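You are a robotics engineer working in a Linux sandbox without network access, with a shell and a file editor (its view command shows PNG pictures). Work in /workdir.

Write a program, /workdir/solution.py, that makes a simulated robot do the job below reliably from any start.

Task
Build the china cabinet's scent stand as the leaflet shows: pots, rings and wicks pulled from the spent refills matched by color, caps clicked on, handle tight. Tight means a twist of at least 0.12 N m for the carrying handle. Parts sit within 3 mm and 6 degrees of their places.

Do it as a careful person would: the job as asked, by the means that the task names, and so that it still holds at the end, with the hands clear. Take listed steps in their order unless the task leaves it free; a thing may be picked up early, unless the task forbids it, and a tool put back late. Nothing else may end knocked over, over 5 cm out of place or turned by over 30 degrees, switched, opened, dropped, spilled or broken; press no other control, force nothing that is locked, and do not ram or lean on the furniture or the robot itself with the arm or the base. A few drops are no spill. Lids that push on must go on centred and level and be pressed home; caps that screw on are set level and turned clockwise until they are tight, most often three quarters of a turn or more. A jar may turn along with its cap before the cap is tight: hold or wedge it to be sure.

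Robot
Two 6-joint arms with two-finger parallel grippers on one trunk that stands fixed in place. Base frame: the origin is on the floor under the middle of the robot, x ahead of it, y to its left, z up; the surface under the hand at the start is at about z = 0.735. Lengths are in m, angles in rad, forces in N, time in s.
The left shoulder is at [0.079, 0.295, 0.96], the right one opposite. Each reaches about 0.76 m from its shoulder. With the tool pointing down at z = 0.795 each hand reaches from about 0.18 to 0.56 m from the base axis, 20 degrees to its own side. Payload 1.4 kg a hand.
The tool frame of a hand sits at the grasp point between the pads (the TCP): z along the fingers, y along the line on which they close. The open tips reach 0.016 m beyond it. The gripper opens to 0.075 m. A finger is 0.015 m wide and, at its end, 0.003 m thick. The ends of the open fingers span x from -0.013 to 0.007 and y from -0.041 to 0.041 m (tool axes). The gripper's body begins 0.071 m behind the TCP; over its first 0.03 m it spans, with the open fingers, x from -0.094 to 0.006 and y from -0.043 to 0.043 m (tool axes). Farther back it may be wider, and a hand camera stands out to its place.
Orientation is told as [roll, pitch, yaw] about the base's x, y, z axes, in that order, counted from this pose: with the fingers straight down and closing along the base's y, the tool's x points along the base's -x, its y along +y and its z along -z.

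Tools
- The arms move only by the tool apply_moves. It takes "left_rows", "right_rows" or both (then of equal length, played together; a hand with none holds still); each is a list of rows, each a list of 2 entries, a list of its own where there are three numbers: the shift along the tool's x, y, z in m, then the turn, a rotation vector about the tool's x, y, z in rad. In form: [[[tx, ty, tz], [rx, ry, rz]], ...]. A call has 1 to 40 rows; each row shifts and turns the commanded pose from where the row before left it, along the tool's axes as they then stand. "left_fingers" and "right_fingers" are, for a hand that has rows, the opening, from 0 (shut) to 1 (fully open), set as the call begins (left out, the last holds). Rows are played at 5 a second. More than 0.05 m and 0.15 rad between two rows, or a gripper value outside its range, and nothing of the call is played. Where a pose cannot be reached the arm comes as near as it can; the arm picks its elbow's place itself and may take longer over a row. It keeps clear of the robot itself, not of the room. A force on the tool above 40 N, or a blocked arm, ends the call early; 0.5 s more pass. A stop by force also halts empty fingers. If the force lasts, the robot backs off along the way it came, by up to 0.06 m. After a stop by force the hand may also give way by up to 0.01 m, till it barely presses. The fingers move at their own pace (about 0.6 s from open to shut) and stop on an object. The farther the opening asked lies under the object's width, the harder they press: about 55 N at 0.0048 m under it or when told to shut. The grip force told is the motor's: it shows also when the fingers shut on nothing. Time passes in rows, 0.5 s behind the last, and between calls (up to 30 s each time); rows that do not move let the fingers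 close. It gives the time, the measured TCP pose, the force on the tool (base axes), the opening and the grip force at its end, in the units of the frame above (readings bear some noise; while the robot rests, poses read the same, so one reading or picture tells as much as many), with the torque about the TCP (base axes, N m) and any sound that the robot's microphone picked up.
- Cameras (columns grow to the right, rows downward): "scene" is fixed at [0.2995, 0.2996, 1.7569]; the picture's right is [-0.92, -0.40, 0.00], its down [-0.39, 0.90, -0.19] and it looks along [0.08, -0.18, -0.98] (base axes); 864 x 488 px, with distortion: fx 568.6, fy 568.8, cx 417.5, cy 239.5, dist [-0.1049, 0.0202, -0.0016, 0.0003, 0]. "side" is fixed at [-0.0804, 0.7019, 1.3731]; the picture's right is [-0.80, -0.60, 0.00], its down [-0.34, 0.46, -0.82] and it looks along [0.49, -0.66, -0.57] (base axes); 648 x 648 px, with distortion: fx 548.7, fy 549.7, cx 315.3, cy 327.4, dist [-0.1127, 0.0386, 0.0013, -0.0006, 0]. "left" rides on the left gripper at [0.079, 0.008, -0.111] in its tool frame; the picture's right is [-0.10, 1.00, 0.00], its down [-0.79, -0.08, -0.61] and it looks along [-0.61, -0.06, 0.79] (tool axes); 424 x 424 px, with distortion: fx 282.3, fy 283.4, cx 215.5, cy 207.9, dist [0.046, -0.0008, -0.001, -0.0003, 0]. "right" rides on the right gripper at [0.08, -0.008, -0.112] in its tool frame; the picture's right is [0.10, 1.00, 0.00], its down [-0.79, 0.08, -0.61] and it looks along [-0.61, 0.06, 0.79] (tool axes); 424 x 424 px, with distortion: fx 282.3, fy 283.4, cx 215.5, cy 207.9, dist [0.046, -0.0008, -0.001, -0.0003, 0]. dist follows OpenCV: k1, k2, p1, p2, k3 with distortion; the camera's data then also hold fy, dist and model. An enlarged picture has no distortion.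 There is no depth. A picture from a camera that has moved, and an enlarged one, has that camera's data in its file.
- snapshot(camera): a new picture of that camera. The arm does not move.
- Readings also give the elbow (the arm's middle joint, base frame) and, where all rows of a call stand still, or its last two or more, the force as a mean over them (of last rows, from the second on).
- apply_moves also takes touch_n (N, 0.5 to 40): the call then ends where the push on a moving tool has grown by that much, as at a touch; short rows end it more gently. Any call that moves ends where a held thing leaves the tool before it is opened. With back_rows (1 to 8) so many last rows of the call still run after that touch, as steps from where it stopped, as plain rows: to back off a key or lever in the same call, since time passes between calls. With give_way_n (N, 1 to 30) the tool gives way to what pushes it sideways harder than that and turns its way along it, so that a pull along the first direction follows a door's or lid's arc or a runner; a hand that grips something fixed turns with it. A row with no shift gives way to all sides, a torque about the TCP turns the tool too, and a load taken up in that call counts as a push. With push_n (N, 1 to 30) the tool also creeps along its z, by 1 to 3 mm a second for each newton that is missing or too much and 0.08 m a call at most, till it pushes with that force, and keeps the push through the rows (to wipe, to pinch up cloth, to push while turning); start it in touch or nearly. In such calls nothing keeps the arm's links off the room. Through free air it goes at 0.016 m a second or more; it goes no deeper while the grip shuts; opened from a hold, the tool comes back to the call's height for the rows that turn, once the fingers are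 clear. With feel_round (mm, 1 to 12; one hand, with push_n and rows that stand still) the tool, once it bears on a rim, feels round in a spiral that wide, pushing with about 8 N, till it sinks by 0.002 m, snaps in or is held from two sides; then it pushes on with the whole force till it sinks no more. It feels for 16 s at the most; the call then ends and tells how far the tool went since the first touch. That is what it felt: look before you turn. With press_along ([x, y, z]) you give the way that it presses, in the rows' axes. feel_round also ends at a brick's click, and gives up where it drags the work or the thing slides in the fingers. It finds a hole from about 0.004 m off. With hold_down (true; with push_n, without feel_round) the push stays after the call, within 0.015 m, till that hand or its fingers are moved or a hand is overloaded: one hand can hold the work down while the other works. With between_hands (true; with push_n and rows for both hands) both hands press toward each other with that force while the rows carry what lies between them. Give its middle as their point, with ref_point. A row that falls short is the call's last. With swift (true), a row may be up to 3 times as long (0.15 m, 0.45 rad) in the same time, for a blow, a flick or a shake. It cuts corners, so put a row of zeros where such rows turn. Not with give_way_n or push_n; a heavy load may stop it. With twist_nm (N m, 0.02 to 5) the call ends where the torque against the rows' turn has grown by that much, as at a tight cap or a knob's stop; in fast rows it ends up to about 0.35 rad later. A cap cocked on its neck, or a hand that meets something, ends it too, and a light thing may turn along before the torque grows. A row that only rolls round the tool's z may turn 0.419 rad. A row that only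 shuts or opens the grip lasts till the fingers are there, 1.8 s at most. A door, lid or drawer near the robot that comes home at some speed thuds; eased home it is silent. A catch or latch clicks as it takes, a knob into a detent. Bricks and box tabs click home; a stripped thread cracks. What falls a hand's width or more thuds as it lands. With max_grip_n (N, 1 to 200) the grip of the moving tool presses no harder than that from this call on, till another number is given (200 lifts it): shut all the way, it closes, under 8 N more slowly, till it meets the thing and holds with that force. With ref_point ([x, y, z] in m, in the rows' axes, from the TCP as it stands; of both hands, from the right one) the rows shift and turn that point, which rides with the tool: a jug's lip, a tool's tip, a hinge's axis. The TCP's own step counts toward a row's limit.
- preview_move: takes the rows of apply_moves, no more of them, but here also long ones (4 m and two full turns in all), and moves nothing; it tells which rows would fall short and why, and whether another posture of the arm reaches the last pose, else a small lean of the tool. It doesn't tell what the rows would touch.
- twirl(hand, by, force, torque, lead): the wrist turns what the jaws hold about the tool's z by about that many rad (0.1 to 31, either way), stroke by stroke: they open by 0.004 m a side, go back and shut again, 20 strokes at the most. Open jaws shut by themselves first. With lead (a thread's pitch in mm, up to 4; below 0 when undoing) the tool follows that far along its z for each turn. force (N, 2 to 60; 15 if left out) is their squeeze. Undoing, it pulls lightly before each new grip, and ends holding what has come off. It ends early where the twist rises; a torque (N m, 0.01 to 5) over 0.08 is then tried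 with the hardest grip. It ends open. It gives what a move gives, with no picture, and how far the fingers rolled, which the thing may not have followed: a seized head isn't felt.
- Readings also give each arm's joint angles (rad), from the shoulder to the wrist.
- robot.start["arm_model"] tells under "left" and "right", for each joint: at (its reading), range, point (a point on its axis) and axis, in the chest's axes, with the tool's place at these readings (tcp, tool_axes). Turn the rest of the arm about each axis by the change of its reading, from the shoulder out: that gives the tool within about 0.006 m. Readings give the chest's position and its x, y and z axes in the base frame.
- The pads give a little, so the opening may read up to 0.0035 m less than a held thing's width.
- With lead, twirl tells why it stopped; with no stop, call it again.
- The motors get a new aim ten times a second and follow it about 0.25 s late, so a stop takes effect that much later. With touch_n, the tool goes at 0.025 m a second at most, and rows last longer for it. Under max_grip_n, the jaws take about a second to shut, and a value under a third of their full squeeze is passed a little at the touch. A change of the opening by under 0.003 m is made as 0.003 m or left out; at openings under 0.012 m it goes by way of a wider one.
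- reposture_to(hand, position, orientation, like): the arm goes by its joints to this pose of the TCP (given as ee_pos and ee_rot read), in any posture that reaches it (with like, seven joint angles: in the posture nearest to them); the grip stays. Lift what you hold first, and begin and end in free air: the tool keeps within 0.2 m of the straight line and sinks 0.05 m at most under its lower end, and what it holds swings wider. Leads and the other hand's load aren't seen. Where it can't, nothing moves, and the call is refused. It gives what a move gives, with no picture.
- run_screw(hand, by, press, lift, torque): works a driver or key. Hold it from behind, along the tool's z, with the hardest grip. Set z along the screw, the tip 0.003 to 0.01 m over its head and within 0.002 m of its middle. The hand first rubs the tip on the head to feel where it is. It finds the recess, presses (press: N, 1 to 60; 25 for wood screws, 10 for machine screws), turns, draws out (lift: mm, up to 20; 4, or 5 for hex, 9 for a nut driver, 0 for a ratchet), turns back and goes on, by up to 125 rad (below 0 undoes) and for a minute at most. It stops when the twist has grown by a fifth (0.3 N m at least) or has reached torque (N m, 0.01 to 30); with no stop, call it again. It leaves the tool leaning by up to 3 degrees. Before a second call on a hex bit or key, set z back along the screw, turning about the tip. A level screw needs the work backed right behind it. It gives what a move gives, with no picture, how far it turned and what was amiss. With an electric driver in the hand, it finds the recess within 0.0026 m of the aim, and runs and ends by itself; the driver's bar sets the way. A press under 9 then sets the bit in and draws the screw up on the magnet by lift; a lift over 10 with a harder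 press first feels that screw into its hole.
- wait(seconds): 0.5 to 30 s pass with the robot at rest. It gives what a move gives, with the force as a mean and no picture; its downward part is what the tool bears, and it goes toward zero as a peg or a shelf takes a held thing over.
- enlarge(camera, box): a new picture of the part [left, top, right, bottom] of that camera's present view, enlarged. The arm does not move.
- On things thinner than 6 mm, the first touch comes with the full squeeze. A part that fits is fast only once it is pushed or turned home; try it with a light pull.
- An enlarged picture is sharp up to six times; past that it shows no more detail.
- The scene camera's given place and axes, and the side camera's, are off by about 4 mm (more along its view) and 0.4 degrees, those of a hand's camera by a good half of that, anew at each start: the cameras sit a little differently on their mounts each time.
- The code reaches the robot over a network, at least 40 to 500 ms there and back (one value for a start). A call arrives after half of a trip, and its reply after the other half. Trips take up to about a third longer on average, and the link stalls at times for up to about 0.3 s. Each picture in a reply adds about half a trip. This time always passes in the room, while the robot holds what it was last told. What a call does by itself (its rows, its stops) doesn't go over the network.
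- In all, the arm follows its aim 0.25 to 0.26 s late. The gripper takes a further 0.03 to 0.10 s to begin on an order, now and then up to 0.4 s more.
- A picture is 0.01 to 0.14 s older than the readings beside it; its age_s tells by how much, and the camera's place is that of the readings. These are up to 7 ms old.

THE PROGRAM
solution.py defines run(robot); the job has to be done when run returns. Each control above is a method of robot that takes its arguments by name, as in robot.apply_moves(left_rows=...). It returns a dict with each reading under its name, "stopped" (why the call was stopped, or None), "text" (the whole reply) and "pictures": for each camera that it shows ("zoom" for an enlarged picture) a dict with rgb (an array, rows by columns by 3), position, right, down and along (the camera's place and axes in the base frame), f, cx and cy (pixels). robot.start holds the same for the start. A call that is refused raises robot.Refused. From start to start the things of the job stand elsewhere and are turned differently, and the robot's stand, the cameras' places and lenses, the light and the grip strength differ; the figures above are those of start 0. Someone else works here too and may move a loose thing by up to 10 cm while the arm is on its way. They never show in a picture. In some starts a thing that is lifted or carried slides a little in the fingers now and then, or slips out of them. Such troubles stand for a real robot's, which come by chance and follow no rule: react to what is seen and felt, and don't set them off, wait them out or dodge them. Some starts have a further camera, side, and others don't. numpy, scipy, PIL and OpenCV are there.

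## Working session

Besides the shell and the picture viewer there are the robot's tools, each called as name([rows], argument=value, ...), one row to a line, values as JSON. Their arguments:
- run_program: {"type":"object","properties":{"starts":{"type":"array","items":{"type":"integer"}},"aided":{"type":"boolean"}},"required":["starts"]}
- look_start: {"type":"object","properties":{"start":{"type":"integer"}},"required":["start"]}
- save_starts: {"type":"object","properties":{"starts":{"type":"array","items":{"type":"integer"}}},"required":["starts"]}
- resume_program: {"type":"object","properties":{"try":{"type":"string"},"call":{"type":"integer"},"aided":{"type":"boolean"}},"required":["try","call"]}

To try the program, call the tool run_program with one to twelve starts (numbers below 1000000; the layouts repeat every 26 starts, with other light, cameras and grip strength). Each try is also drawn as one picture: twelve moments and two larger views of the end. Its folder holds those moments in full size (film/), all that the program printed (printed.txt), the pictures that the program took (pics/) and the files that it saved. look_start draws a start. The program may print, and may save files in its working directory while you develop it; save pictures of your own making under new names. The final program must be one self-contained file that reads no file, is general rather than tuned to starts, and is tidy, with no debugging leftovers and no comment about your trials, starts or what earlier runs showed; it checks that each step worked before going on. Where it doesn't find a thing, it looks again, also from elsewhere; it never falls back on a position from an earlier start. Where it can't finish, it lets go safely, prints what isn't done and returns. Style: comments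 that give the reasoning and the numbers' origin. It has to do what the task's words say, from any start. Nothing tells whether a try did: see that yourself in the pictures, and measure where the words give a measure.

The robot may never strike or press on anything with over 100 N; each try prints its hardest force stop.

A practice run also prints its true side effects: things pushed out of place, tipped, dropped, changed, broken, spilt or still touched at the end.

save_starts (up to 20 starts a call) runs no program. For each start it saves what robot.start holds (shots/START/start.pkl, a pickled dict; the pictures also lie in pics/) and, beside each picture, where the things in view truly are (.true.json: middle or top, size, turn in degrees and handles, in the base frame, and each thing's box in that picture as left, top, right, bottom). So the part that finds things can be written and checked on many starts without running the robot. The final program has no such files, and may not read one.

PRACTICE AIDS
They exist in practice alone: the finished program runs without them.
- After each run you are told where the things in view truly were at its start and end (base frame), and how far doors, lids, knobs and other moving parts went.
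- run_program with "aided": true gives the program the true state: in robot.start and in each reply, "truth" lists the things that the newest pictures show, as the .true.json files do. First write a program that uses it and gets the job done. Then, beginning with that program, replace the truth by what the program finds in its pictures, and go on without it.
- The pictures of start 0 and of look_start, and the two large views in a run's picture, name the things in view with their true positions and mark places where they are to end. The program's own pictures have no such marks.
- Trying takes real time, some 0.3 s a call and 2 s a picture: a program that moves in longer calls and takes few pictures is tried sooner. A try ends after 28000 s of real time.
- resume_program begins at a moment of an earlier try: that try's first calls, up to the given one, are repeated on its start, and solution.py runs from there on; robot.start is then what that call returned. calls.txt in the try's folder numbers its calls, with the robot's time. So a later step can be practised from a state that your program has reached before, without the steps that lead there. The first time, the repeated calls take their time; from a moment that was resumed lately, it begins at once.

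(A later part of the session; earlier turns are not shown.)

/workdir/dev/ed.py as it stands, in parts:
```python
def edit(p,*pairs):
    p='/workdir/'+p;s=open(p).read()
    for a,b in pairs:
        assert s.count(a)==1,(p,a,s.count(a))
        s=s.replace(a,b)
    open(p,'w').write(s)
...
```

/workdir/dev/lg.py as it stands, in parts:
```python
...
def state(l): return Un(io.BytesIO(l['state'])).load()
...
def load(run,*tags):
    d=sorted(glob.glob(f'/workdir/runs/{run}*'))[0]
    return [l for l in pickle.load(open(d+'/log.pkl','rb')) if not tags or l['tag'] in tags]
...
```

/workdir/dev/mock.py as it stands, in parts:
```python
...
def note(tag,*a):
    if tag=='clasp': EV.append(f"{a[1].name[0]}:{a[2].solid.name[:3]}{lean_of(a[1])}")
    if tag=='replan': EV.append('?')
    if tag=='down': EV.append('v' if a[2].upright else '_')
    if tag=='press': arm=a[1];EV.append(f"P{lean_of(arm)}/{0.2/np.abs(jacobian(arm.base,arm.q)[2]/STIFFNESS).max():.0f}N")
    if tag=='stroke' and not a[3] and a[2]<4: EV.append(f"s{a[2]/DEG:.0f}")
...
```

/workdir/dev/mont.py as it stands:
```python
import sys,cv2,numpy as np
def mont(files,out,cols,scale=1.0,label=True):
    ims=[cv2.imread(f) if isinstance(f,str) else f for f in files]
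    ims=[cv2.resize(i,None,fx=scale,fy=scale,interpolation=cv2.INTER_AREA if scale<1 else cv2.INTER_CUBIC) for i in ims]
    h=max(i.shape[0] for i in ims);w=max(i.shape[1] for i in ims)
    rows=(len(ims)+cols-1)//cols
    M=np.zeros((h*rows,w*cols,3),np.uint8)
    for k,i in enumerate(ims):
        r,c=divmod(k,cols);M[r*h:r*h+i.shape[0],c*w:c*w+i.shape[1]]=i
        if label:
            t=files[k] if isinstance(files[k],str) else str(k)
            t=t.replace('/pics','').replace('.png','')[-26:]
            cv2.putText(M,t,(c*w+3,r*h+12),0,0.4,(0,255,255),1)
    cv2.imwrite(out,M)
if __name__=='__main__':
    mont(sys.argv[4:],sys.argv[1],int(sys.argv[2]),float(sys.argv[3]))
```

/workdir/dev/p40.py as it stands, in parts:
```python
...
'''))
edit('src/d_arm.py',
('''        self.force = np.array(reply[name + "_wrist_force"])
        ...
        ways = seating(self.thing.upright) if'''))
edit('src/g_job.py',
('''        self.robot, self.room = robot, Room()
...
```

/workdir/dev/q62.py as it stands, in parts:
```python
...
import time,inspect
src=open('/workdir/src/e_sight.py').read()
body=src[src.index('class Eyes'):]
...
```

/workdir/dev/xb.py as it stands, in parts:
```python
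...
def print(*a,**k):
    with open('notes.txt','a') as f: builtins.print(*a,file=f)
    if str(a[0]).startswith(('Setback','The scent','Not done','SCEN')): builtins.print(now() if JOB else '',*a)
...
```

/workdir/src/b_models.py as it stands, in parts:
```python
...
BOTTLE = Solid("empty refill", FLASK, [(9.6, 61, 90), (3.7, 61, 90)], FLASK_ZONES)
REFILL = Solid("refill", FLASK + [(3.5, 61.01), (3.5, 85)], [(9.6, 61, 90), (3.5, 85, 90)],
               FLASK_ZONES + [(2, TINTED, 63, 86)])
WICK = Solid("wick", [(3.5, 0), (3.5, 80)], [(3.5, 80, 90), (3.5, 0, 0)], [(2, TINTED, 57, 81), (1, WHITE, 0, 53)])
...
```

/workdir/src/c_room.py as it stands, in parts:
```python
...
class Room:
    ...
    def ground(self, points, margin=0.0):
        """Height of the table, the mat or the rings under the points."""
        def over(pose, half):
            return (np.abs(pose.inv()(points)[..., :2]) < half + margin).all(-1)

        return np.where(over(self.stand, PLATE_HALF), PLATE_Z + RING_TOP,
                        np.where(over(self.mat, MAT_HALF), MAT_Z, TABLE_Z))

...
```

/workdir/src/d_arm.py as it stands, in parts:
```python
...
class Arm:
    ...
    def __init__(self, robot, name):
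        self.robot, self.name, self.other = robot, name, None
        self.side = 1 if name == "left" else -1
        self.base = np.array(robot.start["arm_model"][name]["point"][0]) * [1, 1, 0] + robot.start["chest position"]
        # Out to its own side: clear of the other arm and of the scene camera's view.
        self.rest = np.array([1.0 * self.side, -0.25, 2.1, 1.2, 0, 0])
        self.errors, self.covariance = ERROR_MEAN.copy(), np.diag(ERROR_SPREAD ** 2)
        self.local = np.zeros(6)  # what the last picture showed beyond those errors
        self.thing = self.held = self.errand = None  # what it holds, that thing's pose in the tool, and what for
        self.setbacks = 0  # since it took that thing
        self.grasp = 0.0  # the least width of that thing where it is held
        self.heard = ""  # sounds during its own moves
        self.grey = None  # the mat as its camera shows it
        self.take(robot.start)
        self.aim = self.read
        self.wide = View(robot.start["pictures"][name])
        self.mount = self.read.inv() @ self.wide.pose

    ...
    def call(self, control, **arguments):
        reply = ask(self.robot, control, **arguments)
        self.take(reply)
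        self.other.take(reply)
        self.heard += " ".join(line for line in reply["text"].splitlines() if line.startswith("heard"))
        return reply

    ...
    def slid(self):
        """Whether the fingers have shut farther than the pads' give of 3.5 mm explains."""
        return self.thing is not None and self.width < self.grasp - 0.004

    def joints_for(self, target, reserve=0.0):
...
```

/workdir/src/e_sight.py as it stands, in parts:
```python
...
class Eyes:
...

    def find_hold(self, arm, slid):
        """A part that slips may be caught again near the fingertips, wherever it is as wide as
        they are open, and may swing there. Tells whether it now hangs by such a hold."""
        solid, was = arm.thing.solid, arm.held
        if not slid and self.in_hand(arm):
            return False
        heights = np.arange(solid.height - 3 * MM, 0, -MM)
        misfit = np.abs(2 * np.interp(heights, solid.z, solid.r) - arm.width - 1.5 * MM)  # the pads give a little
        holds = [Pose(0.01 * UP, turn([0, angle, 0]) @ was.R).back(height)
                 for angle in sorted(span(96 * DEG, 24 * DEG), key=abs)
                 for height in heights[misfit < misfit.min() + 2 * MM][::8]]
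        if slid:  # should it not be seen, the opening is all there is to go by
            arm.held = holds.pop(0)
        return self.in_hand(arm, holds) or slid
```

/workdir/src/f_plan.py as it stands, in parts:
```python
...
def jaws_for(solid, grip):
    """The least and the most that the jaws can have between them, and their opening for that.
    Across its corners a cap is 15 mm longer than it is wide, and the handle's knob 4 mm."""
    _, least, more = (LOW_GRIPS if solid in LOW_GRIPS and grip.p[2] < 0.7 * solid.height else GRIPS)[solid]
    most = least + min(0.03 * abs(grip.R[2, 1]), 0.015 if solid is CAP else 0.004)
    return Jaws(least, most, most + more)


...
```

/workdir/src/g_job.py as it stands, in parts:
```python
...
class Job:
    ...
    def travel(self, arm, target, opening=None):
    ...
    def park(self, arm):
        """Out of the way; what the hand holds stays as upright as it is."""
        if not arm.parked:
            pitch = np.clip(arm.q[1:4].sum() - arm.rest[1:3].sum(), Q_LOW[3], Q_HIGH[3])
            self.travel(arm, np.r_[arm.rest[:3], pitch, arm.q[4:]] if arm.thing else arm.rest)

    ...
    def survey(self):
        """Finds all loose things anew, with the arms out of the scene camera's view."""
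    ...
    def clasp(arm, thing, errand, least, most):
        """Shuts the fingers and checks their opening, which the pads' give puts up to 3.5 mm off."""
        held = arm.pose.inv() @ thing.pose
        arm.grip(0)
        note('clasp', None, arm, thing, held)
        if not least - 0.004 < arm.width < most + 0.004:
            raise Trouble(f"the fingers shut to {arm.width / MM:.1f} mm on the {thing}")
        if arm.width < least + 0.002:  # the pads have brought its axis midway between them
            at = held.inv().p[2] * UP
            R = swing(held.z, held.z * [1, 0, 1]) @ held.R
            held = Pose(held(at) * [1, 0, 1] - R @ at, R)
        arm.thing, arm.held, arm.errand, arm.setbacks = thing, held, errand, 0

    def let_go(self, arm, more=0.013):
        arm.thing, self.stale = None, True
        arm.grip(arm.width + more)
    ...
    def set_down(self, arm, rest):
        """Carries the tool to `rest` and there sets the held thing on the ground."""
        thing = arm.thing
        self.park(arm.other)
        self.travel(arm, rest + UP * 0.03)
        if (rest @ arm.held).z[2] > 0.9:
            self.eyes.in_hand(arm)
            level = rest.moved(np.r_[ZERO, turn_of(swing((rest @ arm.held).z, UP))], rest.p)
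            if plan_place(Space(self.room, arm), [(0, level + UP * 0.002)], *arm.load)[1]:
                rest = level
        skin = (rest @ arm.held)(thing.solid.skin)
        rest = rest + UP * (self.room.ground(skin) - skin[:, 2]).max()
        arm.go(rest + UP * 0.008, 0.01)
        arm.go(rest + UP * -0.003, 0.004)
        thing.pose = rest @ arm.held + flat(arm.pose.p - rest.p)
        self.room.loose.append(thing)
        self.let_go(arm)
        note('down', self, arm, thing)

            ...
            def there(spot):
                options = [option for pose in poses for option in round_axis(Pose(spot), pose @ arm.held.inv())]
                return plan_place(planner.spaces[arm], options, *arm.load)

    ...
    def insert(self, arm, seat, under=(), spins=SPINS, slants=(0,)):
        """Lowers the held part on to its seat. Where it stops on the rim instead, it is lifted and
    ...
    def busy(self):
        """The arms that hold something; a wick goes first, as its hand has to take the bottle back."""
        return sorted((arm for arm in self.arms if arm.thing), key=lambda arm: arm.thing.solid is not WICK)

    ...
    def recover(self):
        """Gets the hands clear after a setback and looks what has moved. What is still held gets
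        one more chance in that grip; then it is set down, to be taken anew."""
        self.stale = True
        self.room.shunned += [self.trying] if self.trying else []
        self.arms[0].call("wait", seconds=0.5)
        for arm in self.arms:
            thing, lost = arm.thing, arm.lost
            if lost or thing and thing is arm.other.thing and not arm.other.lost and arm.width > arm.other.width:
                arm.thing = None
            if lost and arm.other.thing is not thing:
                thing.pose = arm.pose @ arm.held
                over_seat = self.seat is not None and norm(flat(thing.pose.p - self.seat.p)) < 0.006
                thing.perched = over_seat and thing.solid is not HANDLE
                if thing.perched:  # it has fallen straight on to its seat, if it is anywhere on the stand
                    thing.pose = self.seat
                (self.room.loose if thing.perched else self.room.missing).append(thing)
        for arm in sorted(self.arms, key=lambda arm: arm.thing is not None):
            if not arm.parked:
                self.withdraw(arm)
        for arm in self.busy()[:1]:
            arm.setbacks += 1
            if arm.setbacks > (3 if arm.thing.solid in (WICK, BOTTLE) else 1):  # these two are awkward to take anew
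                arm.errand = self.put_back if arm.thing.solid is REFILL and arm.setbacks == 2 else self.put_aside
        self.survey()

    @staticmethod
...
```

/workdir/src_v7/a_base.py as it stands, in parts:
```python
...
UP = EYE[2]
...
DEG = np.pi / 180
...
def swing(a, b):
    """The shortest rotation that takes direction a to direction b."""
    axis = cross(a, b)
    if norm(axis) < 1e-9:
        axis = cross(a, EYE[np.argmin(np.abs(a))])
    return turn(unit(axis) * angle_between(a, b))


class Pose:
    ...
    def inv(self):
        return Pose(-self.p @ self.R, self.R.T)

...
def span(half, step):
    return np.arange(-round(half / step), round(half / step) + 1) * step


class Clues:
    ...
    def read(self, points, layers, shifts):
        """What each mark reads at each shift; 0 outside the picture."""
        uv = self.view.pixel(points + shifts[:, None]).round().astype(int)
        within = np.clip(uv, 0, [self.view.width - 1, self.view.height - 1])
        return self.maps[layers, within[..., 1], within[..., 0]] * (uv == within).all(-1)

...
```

```bash
cd /workdir; cat src/f_plan.py; cat dev/q66.py; cat dev/q64.py
```

```text
# ------------------------------------------------------------------- planning

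# Where along its axis a part is taken, how wide it is there, and how much wider the fingers open.
GRIPS = {POT: (0.033, 0.043, 0.018), REFILL: (0.083, 0.007, 0.020), WICK: (0.078, 0.007, 0.020),
         BOTTLE: (0.064, 0.019, 0.018), CAP: (0.021, 0.0315, 0.018), HANDLE: (0.114, 0.0286, 0.020),
         CAPPED: (0.033, 0.043, 0.018)}
# The same lower down: a fallen refill may rest on its top, and a fallen handle's knob may lie between the pots.
LOW_GRIPS = {REFILL: (0.024, 0.0414, 0.018), BOTTLE: (0.024, 0.0414, 0.018), HANDLE: (0.028, 0.011, 0.020)}
# How far over its seat a part meets the ring, mouth, neck or stud, and from where it is lined up.
# Lower down, the handle's foot would be seen against the stud's disc, which looks just like it.
ENTRY = {POT: (RING_TOP, 0.03), WICK: (0.052, 0.065), REFILL: (0, 0.08), BOTTLE: (0, 0.03), CAP: (0.009, 0.045),
         HANDLE: (0.008, 0.055), CAPPED: (RING_TOP, 0.03)}
STAND_OFF = 0.055  # the hand looks from this far before it goes in, and leaves as far
LIFT = 0.04
RAKE_OPENING = 0.013  # the fingers make a groove that a cap stays in
SPINS = np.arange(0, 360, 12) * DEG
LEANS = np.array([0, 10, 20, 27, 33, 39, 45, 52, -12, -25, -40]) * DEG  # beyond 52 the camera meets the table
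# Costs: 1 is a gap of 6 mm, or a joint at the end of its range. An extra move of a thing counts as MOVE.
MOVE, NOTHING = 1.5, (np.inf, None)

# One move of a thing: an arm takes it with `grip` (the tool in the thing's frame) and carries
# it until the tool is at `rest`, or to its seat if that is None. `cost` covers all from there on.
Way = namedtuple("Way", "cost arm grip rest")
Jaws = namedtuple("Jaws", "least most opening")


def grip_figures(solid, upright=True):
    return (GRIPS if upright or solid not in (REFILL, BOTTLE) else LOW_GRIPS)[solid]


def grip_pose(solid, lean, upright=True):
    """A lean about the closing line keeps the pads flat on the part. On a lying part the hand
    stays far enough back for the fingertips to clear the ground."""
    grip = Pose(UP * grip_figures(solid, upright)[0], hand_down(0, lean))
    return grip if upright else grip.back(max(0.023 - solid.radius, 0))


def jaws_for(solid, grip):
    """The least and the most that the jaws can have between them, and their opening for that.
    Across its corners a cap is 15 mm longer than it is wide, and the handle's knob 4 mm."""
    _, least, more = (LOW_GRIPS if solid in LOW_GRIPS and grip.p[2] < 0.7 * solid.height else GRIPS)[solid]
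    most = least + min(0.03 * abs(grip.R[2, 1]), 0.015 if solid is CAP else 0.004)
    return Jaws(least, most, most + more)


def cheapest(options, surcharge, least=0.0):
    """The best of (cost, item) pairs, once a surcharge is added that is slow to work out.
    The search ends when no surcharge above `least` could do better."""
    best = NOTHING
    for cost, item in sorted(options, key=lambda option: option[0]):
        if cost + least >= best[0]:
            break
        more, result = surcharge(item)
        if cost + more < best[0]:
            best = cost + more, result
    return best


def narrowness(gap):
    """The cost of a gap. After a close look the hand is right to 2 mm, so less is ruled out."""
    return np.inf if gap < 2 * MM else 2 * (max(0.013 - gap, 0) / 0.01) ** 2


def best_tool(space, options, stations, sight=None, gripping=True):
    """The best of (cost, tool pose) pairs. stations(tool) lists the (tool, opening, load)
    that the hand passes through for it; all have to be within reach and clear.
    sight(tool) gives the pose from which the hand looks first, and the point that it has to see."""
    reachable = []
    for cost, tool in options:
        slant = abs(tool.R[2, 1]) * gripping  # fingers that close on a slant roll a lying thing away
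        if slant < 0.3 and tool.z[2] < -0.3 and space.arm.joints_for(tool, 0.02) is not None:
            postures = [space.arm.joints_for(station[0], 0.02) for station in stations(tool)]
            if all(q is not None for q in postures):
                # A pose within 35 mm or 20 degrees of one that has failed is tried only for want of a better.
                cost += 2 * sum(norm(tool.since(p) * [1, 1, 1, 0.1, 0.1, 0.1]) < 0.035 for p in space.room.shunned)
                reachable.append((cost + 6 * slant ** 2 + max(map(awkwardness, postures)), (tool, postures)))

    def surcharge(item):
        gap = Space.FAR
        for q, station in zip(item[1], stations(item[0])):
            gap = min(gap, space.gap(q, *station, grazing=4))
            if narrowness(gap) == np.inf:
                break
        return narrowness(gap) + (space.blindness(*sight(item[0])) if sight and gap > 0 else 0), item[0]

    return cheapest(reachable, surcharge, 0.1)


def plan_pick(space, options, opening):
    """The best pose for a grasp, with its way in and the lift."""
    return best_tool(space, options, lambda tool: [(tool.back(d), opening, None) for d in (0, 0.02, STAND_OFF)]
                     + [(tool + UP * LIFT, opening, None)], lambda tool: (tool.back(STAND_OFF), tool.p))


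def plan_place(space, options, solid, held, hover=0.03):
    """The best pose for letting go, with the way down and the opened hand's way out."""
    width = jaws_for(solid, held.inv()).most
    return best_tool(space, options, lambda tool: [(tool.back(d), width + 0.013, None) for d in (0, 0.02, STAND_OFF)]
                     + [(tool + UP * hover, width, (solid, held))],
                     lambda tool: (tool + UP * hover, tool(held.p) + UP * hover))


def round_axis(pose, grip, spins=SPINS):
    """A grip on a turned part, from every side."""
    return [(0, pose.spun(spin) @ grip) for spin in spins]


class Planner:
    """Works out, backward from its seat, the moves that bring a thing there: it may have
    to be stood up first, and before that to be laid where and how a hand can stand it up."""

    def __init__(self, room, arms, thing, under=()):
        self.room, self.thing, self.solid, self.under = room, thing, thing.solid, under
        self.spaces = {arm: Space(room, arm, [thing], other=False) for arm in arms}

    def spots(self, arm):
        """Places on the mat that are clear of everything, each with its cost for an arm."""
        others = np.vstack([t.pose(t.solid.skin[::4]) for t in self.room.things if t is not self.thing])
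        spots = self.room.mat(lattice(span(0.12, 0.03), span(0.36, 0.03), [0]))
        spots = spots[self.room.ground(spots, 0.03) == MAT_Z]
        clear, far = cdist(spots[:, :2], others[:, :2]).min(1), norm((spots - arm.base)[:, :2])
        costs = 10 * np.maximum(0.08 - clear, 0) + 3 * np.abs(far - 0.42)
        return [(costs[i], tuple(spots[i])) for i in np.flatnonzero((clear > 0.04) & (far < 0.62))]

    def take(self, pose, ways):
        """The best of the ways for the thing at a pose, with the tool's pose for the grasp."""
        spins = SPINS
        if pose.z[2] < 0.9:  # on a lying thing the fingers have to close about level
            spins = np.arctan2(pose.R[2, 1], pose.R[2, 0]) + np.array([-12, 0, 12, 168, 180, 192]) * DEG

        def surcharge(way):
            opening = jaws_for(self.solid, way.grip).opening
            cost, tool = plan_pick(self.spaces[way.arm], round_axis(pose, way.grip, spins), opening)
            return cost, (way, tool)

        return cheapest([(way.cost, way) for way in ways], surcharge, 0.2)

    def seating(self, seat, grips):
        """The ways to put the thing on its seat, one for each arm and grip that can."""
        ways = []
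        for arm in self.spaces:
            space = Space(self.room, arm, [self.thing, *self.under], other=False)
            for cost, grip in grips:
                more, _ = plan_place(space, round_axis(seat, grip), self.solid, grip.inv(), ENTRY[self.solid][1])
                ways.append(Way(cost + more, arm, grip, None))
        return [way for way in ways if way.cost < np.inf]

    def standing(self, later):
        """Ways to stand the thing where one of the later ways can take it. A lying thing is
        taken with the hand leaning one way, and set down with the hand leaning the other."""
        onward = cache(lambda spot: self.take(Pose(spot), later)[0])
        least, ways = min((way.cost for way in later), default=np.inf), []
        for arm, space in self.spaces.items():
            for lean in (10, 27, 42, 52) if self.thing.upright else (46, 52, -40):
                grip = grip_pose(self.solid, lean * DEG, self.thing.upright)

                def surcharge(spot):
                    cost, tool = plan_place(space, round_axis(Pose(spot), grip), self.solid, grip.inv())
                    return cost + (onward(spot) if tool else 0), tool

                cost, rest = cheapest(self.spots(arm), surcharge, least + 1)
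                ways.append(Way(MOVE + cost, arm, grip, rest))
        return [way for way in ways if way.cost < np.inf]

    def laying(self, later):
        """The best way to lay a lying thing where a later way can take it or, failing that, just
        nearer. A cap and the handle's knob are so nearly balls that the jaws hold them askew; that
        lets the arm take them from its own side, at full stretch, or from beside an obstacle."""
        solid, height = self.solid, grip_figures(self.solid, False)[0]
        yaw = np.arctan2(*self.thing.pose.z[[1, 0]])
        holds = [(height, askew) for askew in YAWS if abs(np.sin(askew)) < {CAP: 2, HANDLE: 0.9}.get(solid, 0.1)]
        if solid is HANDLE:
            holds += product(LOW_GRIPS[HANDLE][0] + np.array([0.007, -0.006]), (0, np.pi))
        least = min((way.cost for way in later), default=0)
        onward = cache(lambda spot, i: min(self.take(lying(solid, spot, YAWS[i], height), later)[0] - least, 5))
        grasps, clearing = [], max(0.0215 - solid.radius, 0)  # the tips reach 16 mm beyond the grasp point
        for (arm, space), (at, askew) in product(self.spaces.items(), holds):
            point = self.thing.pose(UP * at)
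            to_thing = lying(solid, point - UP * solid.radius, yaw, at).inv()
            tools = [(100 * more, Pose(point, hand_down(yaw + askew, lean * DEG)).back(clearing + more))
                     for lean in (10, 17, 24, 32, 38, 43, 47, 50) for more in (0, 0.004)]
            cost, tool = plan_pick(space, tools, jaws_for(solid, to_thing @ tools[0][1]).opening)
            # The hold is surest square on, and near the weight.
            grasps.append((cost + 2 * min(abs(np.sin(askew)), 0.6) + 30 * (height - at), (arm, tool, to_thing)))

        def surcharge(grasp):
            arm, tool, to_thing = grasp
            grip = to_thing @ tool

            def there(place):
                spot, i = place
                rest = lying(solid, spot, YAWS[i], height) @ grip
                cost = plan_place(self.spaces[arm], [(0, rest)], solid, grip.inv())[0]
                if cost < np.inf:  # it may come to lie a little askew
                    cost += np.mean([onward(spot, k % len(YAWS)) for k in (i - 1, i, i + 1)])
                return cost, rest

            places = [(cost, (spot, i)) for cost, spot in self.spots(arm) for i in range(len(YAWS))]
            cost, rest = cheapest(places, there, 1.5)
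            return MOVE + least + cost, (Way(cost, arm, grip, rest), tool)

        return cheapest(grasps, surcharge, MOVE + least + 2.5)

    def raking(self):
        """For a lying thing that is too far to grip: an arm, the pose in which its fingers lie
        over the thing with their tips behind it, and the stroke that draws it nearer. Rolled
        to the side, the hand can lie flatter and so reaches up to 5 cm farther."""
        middle, skin, plans = self.thing.middle, self.thing.pose(self.solid.skin), []
        for arm, space in self.spaces.items():
            out, options = unit(flat(middle - arm.base)), []
            behind = min(((skin - middle) @ out).max(), 0.022)
            for lean, roll, more in product(range(42, 73, 5), (0, 45, -45, 90, -90), (0.006, 0, -0.005)):
                axes = hand_down(np.arctan2(out[1], out[0]), lean * DEG)
                tool = Pose(middle + (behind + more) * out + UP * 0.04, axes).spun(roll * DEG).back(0.016)
                for _ in range(6):  # down until it touches
                    tool = tool + UP * -finger_gaps(tool.inv()(skin), RAKE_OPENING).min()
                options.append((lean / 20 - 200 * more, tool))
            stroke = -0.04 * out
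            path = ZERO, stroke, UP * 0.025, stroke + UP * 0.025
            cost, tool = best_tool(space, options, lambda tool: [(tool + p, RAKE_OPENING, None) for p in path],
                                   gripping=False)
            plans.append((cost, tool and (arm, tool, stroke)))
        return min(plans, key=lambda plan: plan[0])[1]

    def first_move(self, seat, leans):
        """The way and the grasp to begin with; None if there is none. `leans` lists (cost, lean) for the seat."""
        def seating(upright):
            return self.seating(seat, [(cost, grip_pose(self.solid, lean, upright)) for cost, lean in leans])

        # A refill can only be pulled apart when it is held by its wick, so a fallen one is stood up first.
        ways = seating(self.thing.upright) if self.thing.upright or self.solid is not REFILL else []
        best, least = self.take(self.thing.pose, ways), min((way.cost for way in ways), default=0)
        if best[0] > least + MOVE + 1 and self.solid is not WICK:
            ways = self.standing(seating(True))
            best = min(best, self.take(self.thing.pose, ways), key=lambda option: option[0])
            if best[0] > min((way.cost for way in ways), default=0) + MOVE + 2 and not self.thing.upright:
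                best = min(best, self.laying(ways), key=lambda option: option[0])
        return best[1]
# the wide in-hand search on logged pictures (each look gets the one logged picture)
exec(open('/workdir/dev/lg.py').read())
import time
ims=[]
def note(tag,*a):
    if tag=='close': LAST.append((round(a[9],2),round(a[11].share,2)))
for run,ns in (('056_start14',(62,80,97,116)),('056_start7',(112,129))):
    for l in load(run,'close'):
        if l['n'] in ns:
            eyes,arm,thing=state(l)[:3];v=lview(l);arm.look=lambda *a:v;LAST=[];t0=time.time();was=arm.held
            r=eyes.find_hold(arm,True);print(run,l['n'],r,LAST,arm.held.since(was)*[1e3,1e3,1e3,57,57,57],round(time.time()-t0,1))
            ims.append(draw(v,medges(thing.solid.close_edges,arm.pose@arm.held,v)))
mont(ims,'/workdir/pics/m1.png',3,1,False)
# the standing handle's score in first surveys
exec(open('/workdir/dev/lg.py').read())
F=[]
def note(tag,*a):
    if tag=='found': F.append(a)
D=sorted(d for d in glob.glob('/workdir/runs/0[2-5]*') if os.path.exists(d+'/log.pkl'))
seen=set()
for d in D[int(sys.argv[1])::2]:
    s=d.split('start')[1]
    if s in seen: continue
    try: L=load(os.path.basename(d),'top');l=L[0];eyes,=state(l)
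    except Exception as e: continue
    if len(eyes.room.missing)!=13: continue
    seen.add(s)
    v=lview(l);room=eyes.room
    for t in room.missing: t.contents=[]
    clues=Clues(v,eyes.mat_grey(v),1);p=room.mat([.115,0,0])
    sp=[uv for uv in eyes.spots(clues,9) if norm(flat(v.on_plane(uv,MAT_Z+.12)-p))<.05]
    ms=[eyes.match(clues,uv,HANDLE,True) for uv in sp]
    m=max(ms,key=lambda m:m.score) if ms else None
    print(os.path.basename(d),int(s)%26,m and round(m.score,2),m and (m.pose.p-p).round(3),v.pose.p.round(2),flush=True)
```

```bash
cd /workdir; ls runs/056_start7*; sed -n 90,100p runs/056_start7*/calls.txt | cut -c1-300; cat dev/xb.py; cat dev/full.py; cat dev/q65.py
```

```text
calls.txt
film
film.png
log.pkl
notes.txt
pics
printed.txt
solution.py
90 186.2 s enlarge
91 187.7 s apply_moves
92 189.0 s apply_moves
93 190.7 s apply_moves
94 192.7 s apply_moves
95 194.0 s wait
96 195.1 s apply_moves
97 196.2 s apply_moves
98 197.3 s apply_moves
99 200.7 s apply_moves
100 200.9 s snapshot

import pickle,time
np.set_printoptions(precision=4,suppress=True,linewidth=200)
LOG=[];LIMIT=[1700,9000]
SOLIDS=dict(POT=POT,BOTTLE=BOTTLE,REFILL=REFILL,WICK=WICK,CAP=CAP,HANDLE=HANDLE,STUD=STUD,CAPPED=CAPPED)
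def sname(s): return [k for k,v in SOLIDS.items() if v is s][0]
class Pk(pickle.Pickler):
    def persistent_id(s,o): return sname(o) if isinstance(o,Solid) else None
class Un(pickle.Unpickler):
    def persistent_load(s,k): return SOLIDS[k]
class Proxy:
    def __init__(s,robot): s.r=robot;s.n=0;s.start=robot.start;s.Refused=robot.Refused;s.last=None
    def __getattr__(s,k):
        if k.startswith('__') or k=='r': raise AttributeError(k)
        f=getattr(s.r,k)
        def g(**kw):
            s.n+=1
            if s.n>LIMIT[0] or time.time()-T0>LIMIT[1]: raise SystemExit('dev limit')
            s.last=f(**kw);s.t=s.last.get('t',getattr(s,'t',0))
            return s.last
        return g
    def __getstate__(s): return dict(n=s.n,start=s.start,last=None)
def ckpt(name,job):
    job.arms[0].call('wait',seconds=0.5)
    with open(f'ck_{name}.pkl','wb') as f: Pk(f).dump(job)
    print('CKPT',name,'call',job.robot.n,'t',job.arms[0].reply['t'],'cpu',round(time.process_time()))
def restore(run,name,robot):
    import glob
    job=Un(open(glob.glob(f'/workdir/runs/{run}*/ck_{name}.pkl')[0],'rb')).load();job.robot.r=robot.r;job.robot.Refused=robot.Refused;return job
def PR(p): return None if p is None else (p.p.copy(),p.R.copy())
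def keep(tag,view,**k):
    if view is None: return None
    LOG.append(dict(tag=tag,rgb=view.rgb,p=view.pose.p,R=view.pose.R,f=view.f,c=view.centre,dist=view.dist,**k));return view
def save(): pickle.dump(LOG,open('log.pkl','wb'))
def find(r,name): return [t for t in r['truth'] if name in t['name']]
def tr(robot,*names,cam='side'):
    r=robot.snapshot(camera=cam);return [(t['name'][:12],t['centre'],t['tilt'],t['yaw']) for name in names for t in find(r,name)]
def st(a,tag,why=None):
    extra=[l for l in a.reply['text'].split('\n') if not l.startswith(('left_','right_','chest','t:','left joints','right joints'))]
    print(tag,'t',a.reply['t'],'lag',np.round((a.aim.p-a.read.p)*1e3,1),'F',np.round(a.force,1),'T',a.torque,'w',a.width,a.reply[a.name+'_gripper_force'],'|',' ; '.join(extra)[:400])
def ball(P,r): return np.array(P)+r*np.vstack([EYE,-EYE])
def fixed_zoom(robot,cam,P,rad,tag):
    v=View(robot.start['pictures'][cam]);P=np.array(P);r=robot.enlarge(camera=cam,box=v.box_round(ball(P,rad),60));return keep(tag,View(r['pictures']['zoom']),truth=r.get('truth'))
def jl(a,tag=''):
    LOG.append(dict(tag='joint',name=a.name,note=tag,qa=inverse(a.base,a.aim),q=a.q,F=a.force,T=a.torque,base=a.base,read=PR(a.read),aim=PR(a.aim)))
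run_job=run
def run(robot):
    import sys,types,os
    m=types.ModuleType(Proxy.__module__);m.__dict__.update(globals());sys.modules[Proxy.__module__]=m
    try: main(Proxy(robot))
    finally: save()
# ---- hooks of the job
import io,types
class Sk(pickle.Pickler):
    def persistent_id(s,o):
        if isinstance(o,Solid): return sname(o)
        if isinstance(o,(Proxy,types.MethodType,partial,Clues)) or isinstance(o,types.FunctionType) and '<locals>' in o.__qualname__: return 'none'
        return None
    def reducer_override(s,o):
        if isinstance(o,View):
            d={k:v for k,v in o.__dict__.items() if k not in('rgb','smooth')};return (View.__new__,(View,),d) if 0 else (mkobj,('View',d))
        if isinstance(o,Arm): return (mkobj,('Arm',{}),{k:v for k,v in o.__dict__.items() if k!='reply'})
        return NotImplemented
def mkobj(n,d):
    c=globals()[n];o=c.__new__(c);o.__dict__.update(d);return o
def dumps(*o):
    f=io.BytesIO();Sk(f).dump(o);return f.getvalue()
def snap(eyes,arm,*more): return dumps(eyes,arm,*more)
T0=time.time();JOB=[]
def now():
    j=JOB[0];return f"[{j.robot.n:4d} t{getattr(j.robot,'t',0):5.0f} r{time.time()-T0:5.0f} c{time.process_time():4.0f}]"
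KIND={'pot':'pot','capped pot':'pot','refill':'wick','empty refill':'refill','wick':'wick','cap':'cap','handle':'handle'}
def truth_of(thing,pose=None,T=None):
    T=T if T is not None else (JOB[0].robot.last or {}).get('truth') or []
    pose=pose or thing.pose
    c=pose(UP*(0.045 if thing.solid is REFILL else thing.solid.height/2))
    T=[t for t in T if KIND[thing.solid.name] in t['name']]
    if not T: return 'no truth'
    t=min(T,key=lambda t:norm(t['centre']-c))
    return f"est-true {np.round((c-t['centre'])*1e3,1)} tilt {np.arccos(np.clip(pose.z[2],-1,1))/DEG:.1f}/{t['tilt']} yaw {np.arctan2(pose.z[1],pose.z[0])/DEG:.0f}/{t['yaw']}"
def lean_of(arm): return round(np.arccos(np.clip(-arm.pose.z[2],-1,1))/DEG)
def jpg(rgb): return cv2.imencode('.webp',rgb,[cv2.IMWRITE_WEBP_QUALITY,101])[1].tobytes()
def keep2(tag,view,**k):
    LOG.append(dict(tag=tag,img=jpg(view.rgb),p=view.pose.p,R=view.pose.R,f=view.f,c=view.centre,dist=view.dist,n=JOB[0].robot.n,truth=(JOB[0].robot.last or {}).get('truth'),**k))
PRESS=[]
def note(tag,*a):
    if tag=='found': return
    if tag=='cal':
        print(now(),'cal',a[0].name,a[1],'err deg',np.round(a[0].errors[:6]/DEG,1),'shift',np.round(a[0].errors[10:13]*1e3,1))
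    elif tag=='top': keep2('top',a[1],state=dumps(a[0]))
    elif tag=='survey':
        r=a[0].room;print(now(),'survey loose',len(r.loose),'built',len(r.built),'missing',[str(t) for t in r.missing])
    elif tag=='stand':
        eyes,arm,view,located,before=a;keep2('stand',view,state=before,ok=located is not None)
        print(now(),'  stand',arm.name,'FAILED' if located is None else f'moved {np.round((located.pose@view.pose.inv())(eyes.room.stand.p)*1e3-eyes.room.stand.p*1e3,1)}')
    elif tag=='close':
        eyes,arm,view,thing,pose,pivot,turns,shifts,spread,score,found,fit=a
        keep2('close',view,state=dumps(eyes,arm,thing,pose,pivot,turns,shifts,spread),name=str(thing),held=arm.thing is thing,score=score,share=fit.share,fit=PR(fit.pose))
        print(now(),'  close',arm.name,thing,'held' if arm.thing is thing else '',f'score {score:.2f} share {fit.share:.2f}/{fit.count} moved',np.round(fit.twist[:3]*1e3,1),np.round(fit.twist[3:]/DEG,1),truth_of(thing,fit.pose))
    elif tag=='clasp': print(now(),'clasp',a[1].name,a[2],'lean',lean_of(a[1]),'w',a[1].width)
    elif tag=='down': print(now(),'down',a[1].name,a[2],a[2].pose.p)
    elif tag=='above': print(now(),'above',a[1].name,a[1].thing,'lean',lean_of(a[1]),'miss',np.round((a[1].pose(a[1].held.p)-a[2].p)*1e3,1))
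    elif tag=='lowered': print(now(),'lowered',a[1].thing,'height',round(a[3]*1e3,1),'miss',np.round((a[1].pose(a[1].held.p)-a[2].p)*1e3,1)[:2])
    elif tag=='left': print(now(),'left',a[2],'off seat',np.round((a[2].pose.p-a[3].p)*1e3,1))
    elif tag=='press': print(now(),'press',a[2],'lag',np.round((a[1].aim.p-a[1].read.p)*1e3),'F',a[1].force,'snap' in a[1].reply['text'])
    elif tag=='pull': print(now(),'pull',[l for l in a[1].reply['text'].split('\n') if 'heard' in l],'w',a[1].width)
    elif tag=='stroke': print(now(),'stroke turned',round(a[2]/DEG),'stops',a[3],'T',a[1].torque)
    elif tag=='check': print(now(),'check stand',f'share {a[1].share:.2f}/{a[1].count}',np.round(a[1].twist[:2]*1e3,1),round(a[1].twist[5]/DEG,1))
    elif tag=='plan': print(now(),'plan',a[1],a[2].arm.name,f'cost {a[2].cost:.1f} at',a[1].middle,'rest',a[2].rest and a[2].rest.p)
    elif tag=='stop': print(now(),'STOP',a[0].name,a[0].q,len(a[2]),inverse(a[0].base,a[3][-1]),[l for l in a[1].split('\n') if 'reach' in l or 'stop' in l])
    elif tag=='job': JOB[:]=[a[0]];a[0].robot=a[0].eyes.robot
    else: print(now(),tag,*a)
import builtins
def print(*a,**k):
    with open('notes.txt','a') as f: builtins.print(*a,file=f)
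    if str(a[0]).startswith(('Setback','The scent','Not done','SCEN')): builtins.print(now() if JOB else '',*a)
_take=Arm.take
def take(a,r):
    _take(a,r);a.force=np.array(r[a.name+'_wrist_force']);a.torque=np.array(r[a.name+'_ft_torque']);a.reply=r
Arm.take=take
def main(robot): run_job(robot)
# natural slips: what was held, how long after the clasp, and what followed
import glob,re
for f in sorted(glob.glob('/workdir/runs/0[2-5]*/notes.txt')):
    L=open(f).read().split('\n')
    if any(l.startswith('SCEN from') for l in L): continue
    last={};prev=''
    for i,l in enumerate(L):
        m=re.match(r'\[ *(\d+) t *(\d+).*?\] *(.*)',l)
        if m and m[3].startswith('clasp'): last[m[3].split()[1]]=(int(m[1]),int(m[2]),m[3])
        if l.startswith('Setback') and ('left the tool' in l or 'slipped' in l):
            side='left' if ('left arm' in l or 'left hand' in l) else 'right'
            c=last.get(side);p=re.match(r'\[ *(\d+) t *(\d+)',L[i-1])
            if c and p: print(f.split('/')[3],c[2][6:],'| +',int(p[1])-c[0],'calls',int(p[2])-c[1],'s |',l[9:52],'|',[x[9:45] for x in L[i+1:i+8] if x.startswith('Setback')])
```

```bash
cd /workdir; cat > dev/q67.py <<'E'
# widths while a thing is held, against its figure
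exec(open('/workdir/dev/lg.py').read())
import collections
W=collections.defaultdict(list)
D=sorted(d for d in glob.glob('/workdir/runs/05[346]*') if os.path.exists(d+'/log.pkl'))
for d in D:
    try: L=load(os.path.basename(d),'stand','close')
    except Exception as e: continue
    for l in L:
        s=state(l);eyes=s[0]
        for a in eyes.arms:
            if a.thing: W[a.thing.solid.name].append((round((a.width-jaws_for(a.thing.solid,a.held.inv()).least)*1e3,1),os.path.basename(d),l['n']))
for k,v in W.items():
    v.sort();x=np.array([a[0] for a in v]);print(k,len(v),np.percentile(x,[1,10,50,90,99]),v[:8])
E
time python3 dev/q67.py
```

```text
pot 390 [-8.43 -2.2  -1.5  -1.   -0.8 ] [(-20.5, '056_start14', 116), (-20.0, '056_start7', 111), (-20.0, '056_start7', 112), (-20.0, '056_start7', 129), (-7.0, '056_start14', 97), (-6.7, '056_start14', 79), (-6.7, '056_start14', 80), (-6.4, '056_start14', 61)]
refill 358 [-2.1 -1.7 -1.5 -1.3 -1.3] [(-2.5, '056_start19', 493), (-2.1, '053_start277', 164), (-2.1, '053_start277', 166), (-2.1, '053_start277', 169), (-2.1, '053_start277', 194), (-2.1, '053_start277', 196), (-1.8, '053_start273', 283), (-1.8, '053_start273', 285)]
wick 351 [-1.8 -1.7 -1.5 -1.4 -1.3] [(-1.9, '054_start284', 199), (-1.9, '054_start284', 200), (-1.9, '054_start284', 202), (-1.8, '053_start273', 296), (-1.8, '053_start273', 297), (-1.8, '053_start273', 299), (-1.8, '056_start11', 196), (-1.8, '056_start11', 197)]
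empty refill 922 [-3.    -2.4   -1.6   -0.4    0.479] [(-3.4, '054_start290', 270), (-3.4, '054_start290', 271), (-3.4, '054_start290', 273), (-3.4, '054_start290', 289), (-3.4, '054_start290', 290), (-3.4, '054_start290', 294), (-3.4, '054_start290', 296), (-3.0, '054_start289', 254)]
cap 490 [-0.8 -0.7 -0.2  0.2  0.3] [(-0.9, '054_start284', 633), (-0.8, '053_start274', 438), (-0.8, '053_start274', 508), (-0.8, '053_start274', 561), (-0.8, '053_start274', 629), (-0.8, '053_start276', 520), (-0.8, '053_start276', 594), (-0.8, '053_start277', 664)]
handle 124 [-1.4 -1.3 -1.  -0.8 -0.7] [(-1.4, '053_start279', 882), (-1.4, '054_start284', 693), (-1.4, '054_start284', 694), (-1.4, '054_start284', 696), (-1.4, '056_start11', 662), (-1.4, '056_start11', 663), (-1.4, '056_start11', 665), (-1.4, '056_start11', 673)]
real	0m2.887s
user	0m1.453s
sys	0m0.837s
```

```bash
cd /workdir; cat dev/ed.py; python3 - <<'E'
import sys;sys.path.insert(0,'dev')
from ed import edit
edit('src/d_arm.py',
('''        self.grasp = 0.0  # the least width of that thing where it is held
''','''        self.grasp = 0.0  # the opening at which it holds that thing
'''),
('''        """Whether the fingers have shut farther than the pads' give of 3.5 mm explains."""
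        return self.thing is not None and self.width < self.grasp - 0.004
''','''        """Whether the fingers have shut farther since they took hold; the pads settle by 1 or 2 mm."""
        return self.thing is not None and self.width < self.grasp - 0.003
'''))
edit('src/e_sight.py',
('''    def find_hold(self, arm, slid):
        """A part that slips may be caught again near the fingertips, wherever it is as wide as
        they are open, and may swing there. Tells whether it now hangs by such a hold."""
''','''    def find_hold(self, arm, slid):
        """A part that slips may be caught again near the fingertips, wherever it is as wide as they
        are open, and by a narrow place it may swing. Tells whether it now hangs by such a hold."""
'''),
('''sorted(span(96 * DEG, 24 * DEG), key=abs)''','''sorted(span(96 * DEG * slid, 24 * DEG), key=abs)'''))
edit('src/g_job.py',
('''        arm.thing, arm.held, arm.errand, arm.setbacks = thing, held, errand, 0

''','''        arm.thing, arm.held, arm.errand, arm.setbacks = thing, held, errand, 0
        arm.grasp = min(arm.width, least)

'''),
('''        thing = arm.thing
        self.park(arm.other)
        self.travel(arm, rest + UP * 0.03)
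''','''        def grounded(tool):
            skin = (tool @ arm.held)(thing.solid.skin)
            return tool + UP * (self.room.ground(skin) - skin[:, 2]).max()

        thing = arm.thing
        self.park(arm.other)
        self.travel(arm, grounded(rest) + UP * 0.03)
'''),
('''        skin = (rest @ arm.held)(thing.solid.skin)
        rest = rest + UP * (self.room.ground(skin) - skin[:, 2]).max()
''','''        rest = grounded(rest)
'''),
('''        self.arms[0].call("wait", seconds=0.5)
        for arm in self.arms:
            thing, lost = arm.thing, arm.lost
''','''        self.arms[0].call("wait", seconds=0.5)
        slid = {arm: arm.slid for arm in self.arms}
        for arm in self.arms:
            thing, lost, arm.grasp = arm.thing, arm.lost, min(arm.grasp, arm.width)
'''),
('''        for arm in self.busy()[:1]:
            arm.setbacks += 1
            if arm.setbacks > (3 if arm.thing.solid in (WICK, BOTTLE) else 1):  # these two are awkward to take anew
                arm.errand = self.put_back if arm.thing.solid is REFILL and arm.setbacks == 2 else self.put_aside
        self.survey()
''','''        dangling = [arm for arm in self.busy() if self.eyes.find_hold(arm, slid[arm])]
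        note('dangling', [(arm.name, arm.held.p, arm.held.z) for arm in dangling], list(slid.values()))
        for arm in self.busy()[:1]:
            arm.setbacks = max(arm.setbacks + 1, 2 * (arm in dangling))
            if arm.setbacks > (3 if arm.thing.solid in (WICK, BOTTLE) else 1):  # these two are awkward to take anew
                arm.errand = self.put_back if arm.thing.solid is REFILL and arm.setbacks == 2 else self.put_aside
        if not dangling:  # the survey would take it out over the floor
            self.survey()
'''))
E
grep -n "def span" -A5 src/a_base.py; grep -n "class Blind" -A40 dev/mock.py | head -80
```

```text
def edit(p,*pairs):
    p='/workdir/'+p;s=open(p).read()
    for a,b in pairs:
        assert s.count(a)==1,(p,a,s.count(a))
        s=s.replace(a,b)
    open(p,'w').write(s)
def between(p,a,b,new):
    p='/workdir/'+p;s=open(p).read();i=s.index(a);k=s.index(b,i) if b else len(s)
    open(p,'w').write(s[:i]+new+s[k:])
361:def span(half, step):
362-    return np.arange(-round(half / step), round(half / step) + 1) * step
363-
364-
365-class Clues:
366-    """Maps of a view, each from 0 to 1. Colours count against `grey`, the mat's, which takes
37:class Blind(Eyes):
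38-    def sight_stand(s,arm): pass
39-    def inspect(s,arm,thing,*a): thing.found_at(thing.pose)
40-    def check_colour(s,*a): pass
41-    def in_hand(s,arm): return True
42-RNG=np.random.default_rng(int(os.environ.get('SEED',0)))
43-class MJob(Job):
44-    robot=property(lambda s:s.arms[0].robot)
45-    def press(s,arm): s.robot.snapnow=1;return Job.press(arm)
46-    def survey(s):
47-        for a in s.arms: s.park(a)
48-        for t in s.room.loose:
49-            if getattr(t,'moved',0):
50-                t.moved=0;d=np.r_[RNG.normal(size=2)*3e-3,0]
51-                if t.upright: t.pose=Pose(flat(t.pose.p)+d+UP*MAT_Z)
52-                else: t.pose=lying(t.solid,flat(t.middle)+d+UP*MAT_Z,np.arctan2(t.pose.z[1],t.pose.z[0])+RNG.normal()*7*DEG,t.solid.height/2)
53-        s.stale=False
54-    def clasp(s,arm,thing,errand,least,most):
55-        thing.moved=1
56-        s.robot.want=least if most<least+.012 and RNG.random()<.7 else most;Job.clasp(arm,thing,errand,least,most)
57-def job_for(s):
58-    m=Mock(s);job=m.job=MJob(m);r=job.room;r.stand,r.mat,r.leaflet=[Pose(*p) for p in FIX[s][1]];r.missing=[];job.eyes.__class__=Blind
59-    for a in job.arms: a.errors[:]=0;a.grey=1;a.follow(np.linspace(a.q,a.rest,30))
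60-    r.loose=[Thing(SOLIDS[k],Pose(p,R),c) for k,c,p,R in PARTS[s]];return job
61-def build(job,wicks=True):
62-    r=job.room
63-    for c in HUES:
64-        pot=[t for t in r.loose if t.solid is POT and t.colour==c][0];r.loose.remove(pot);pot.pose=r.ring(c);r.built.append(pot)
65-        if wicks: r.built.append(Thing(WICK,r.ring(c)+UP*0.008,c));b=[t for t in r.loose if t.solid is REFILL and t.colour==c][0];b.solid=BOTTLE;b.home=b.pose
66-if __name__=='__main__':
67-    for s in map(int,sys.argv[2:]):
68-        job=job_for(s);EV.clear();t0=time.time()
69-        if sys.argv[1]=='caps': build(job)
70-        try:
71-            for i in range(90):
72-                if not job.advance(): break
73-            else: EV.append('LOOP')
74-        except Trouble as e: EV.append('TROUBLE '+str(e))
75-        print(s,f'sim {job.robot.t:.0f} calls {job.robot.calls} cpu {time.time()-t0:.0f}',' '.join(EV),flush=True)
```

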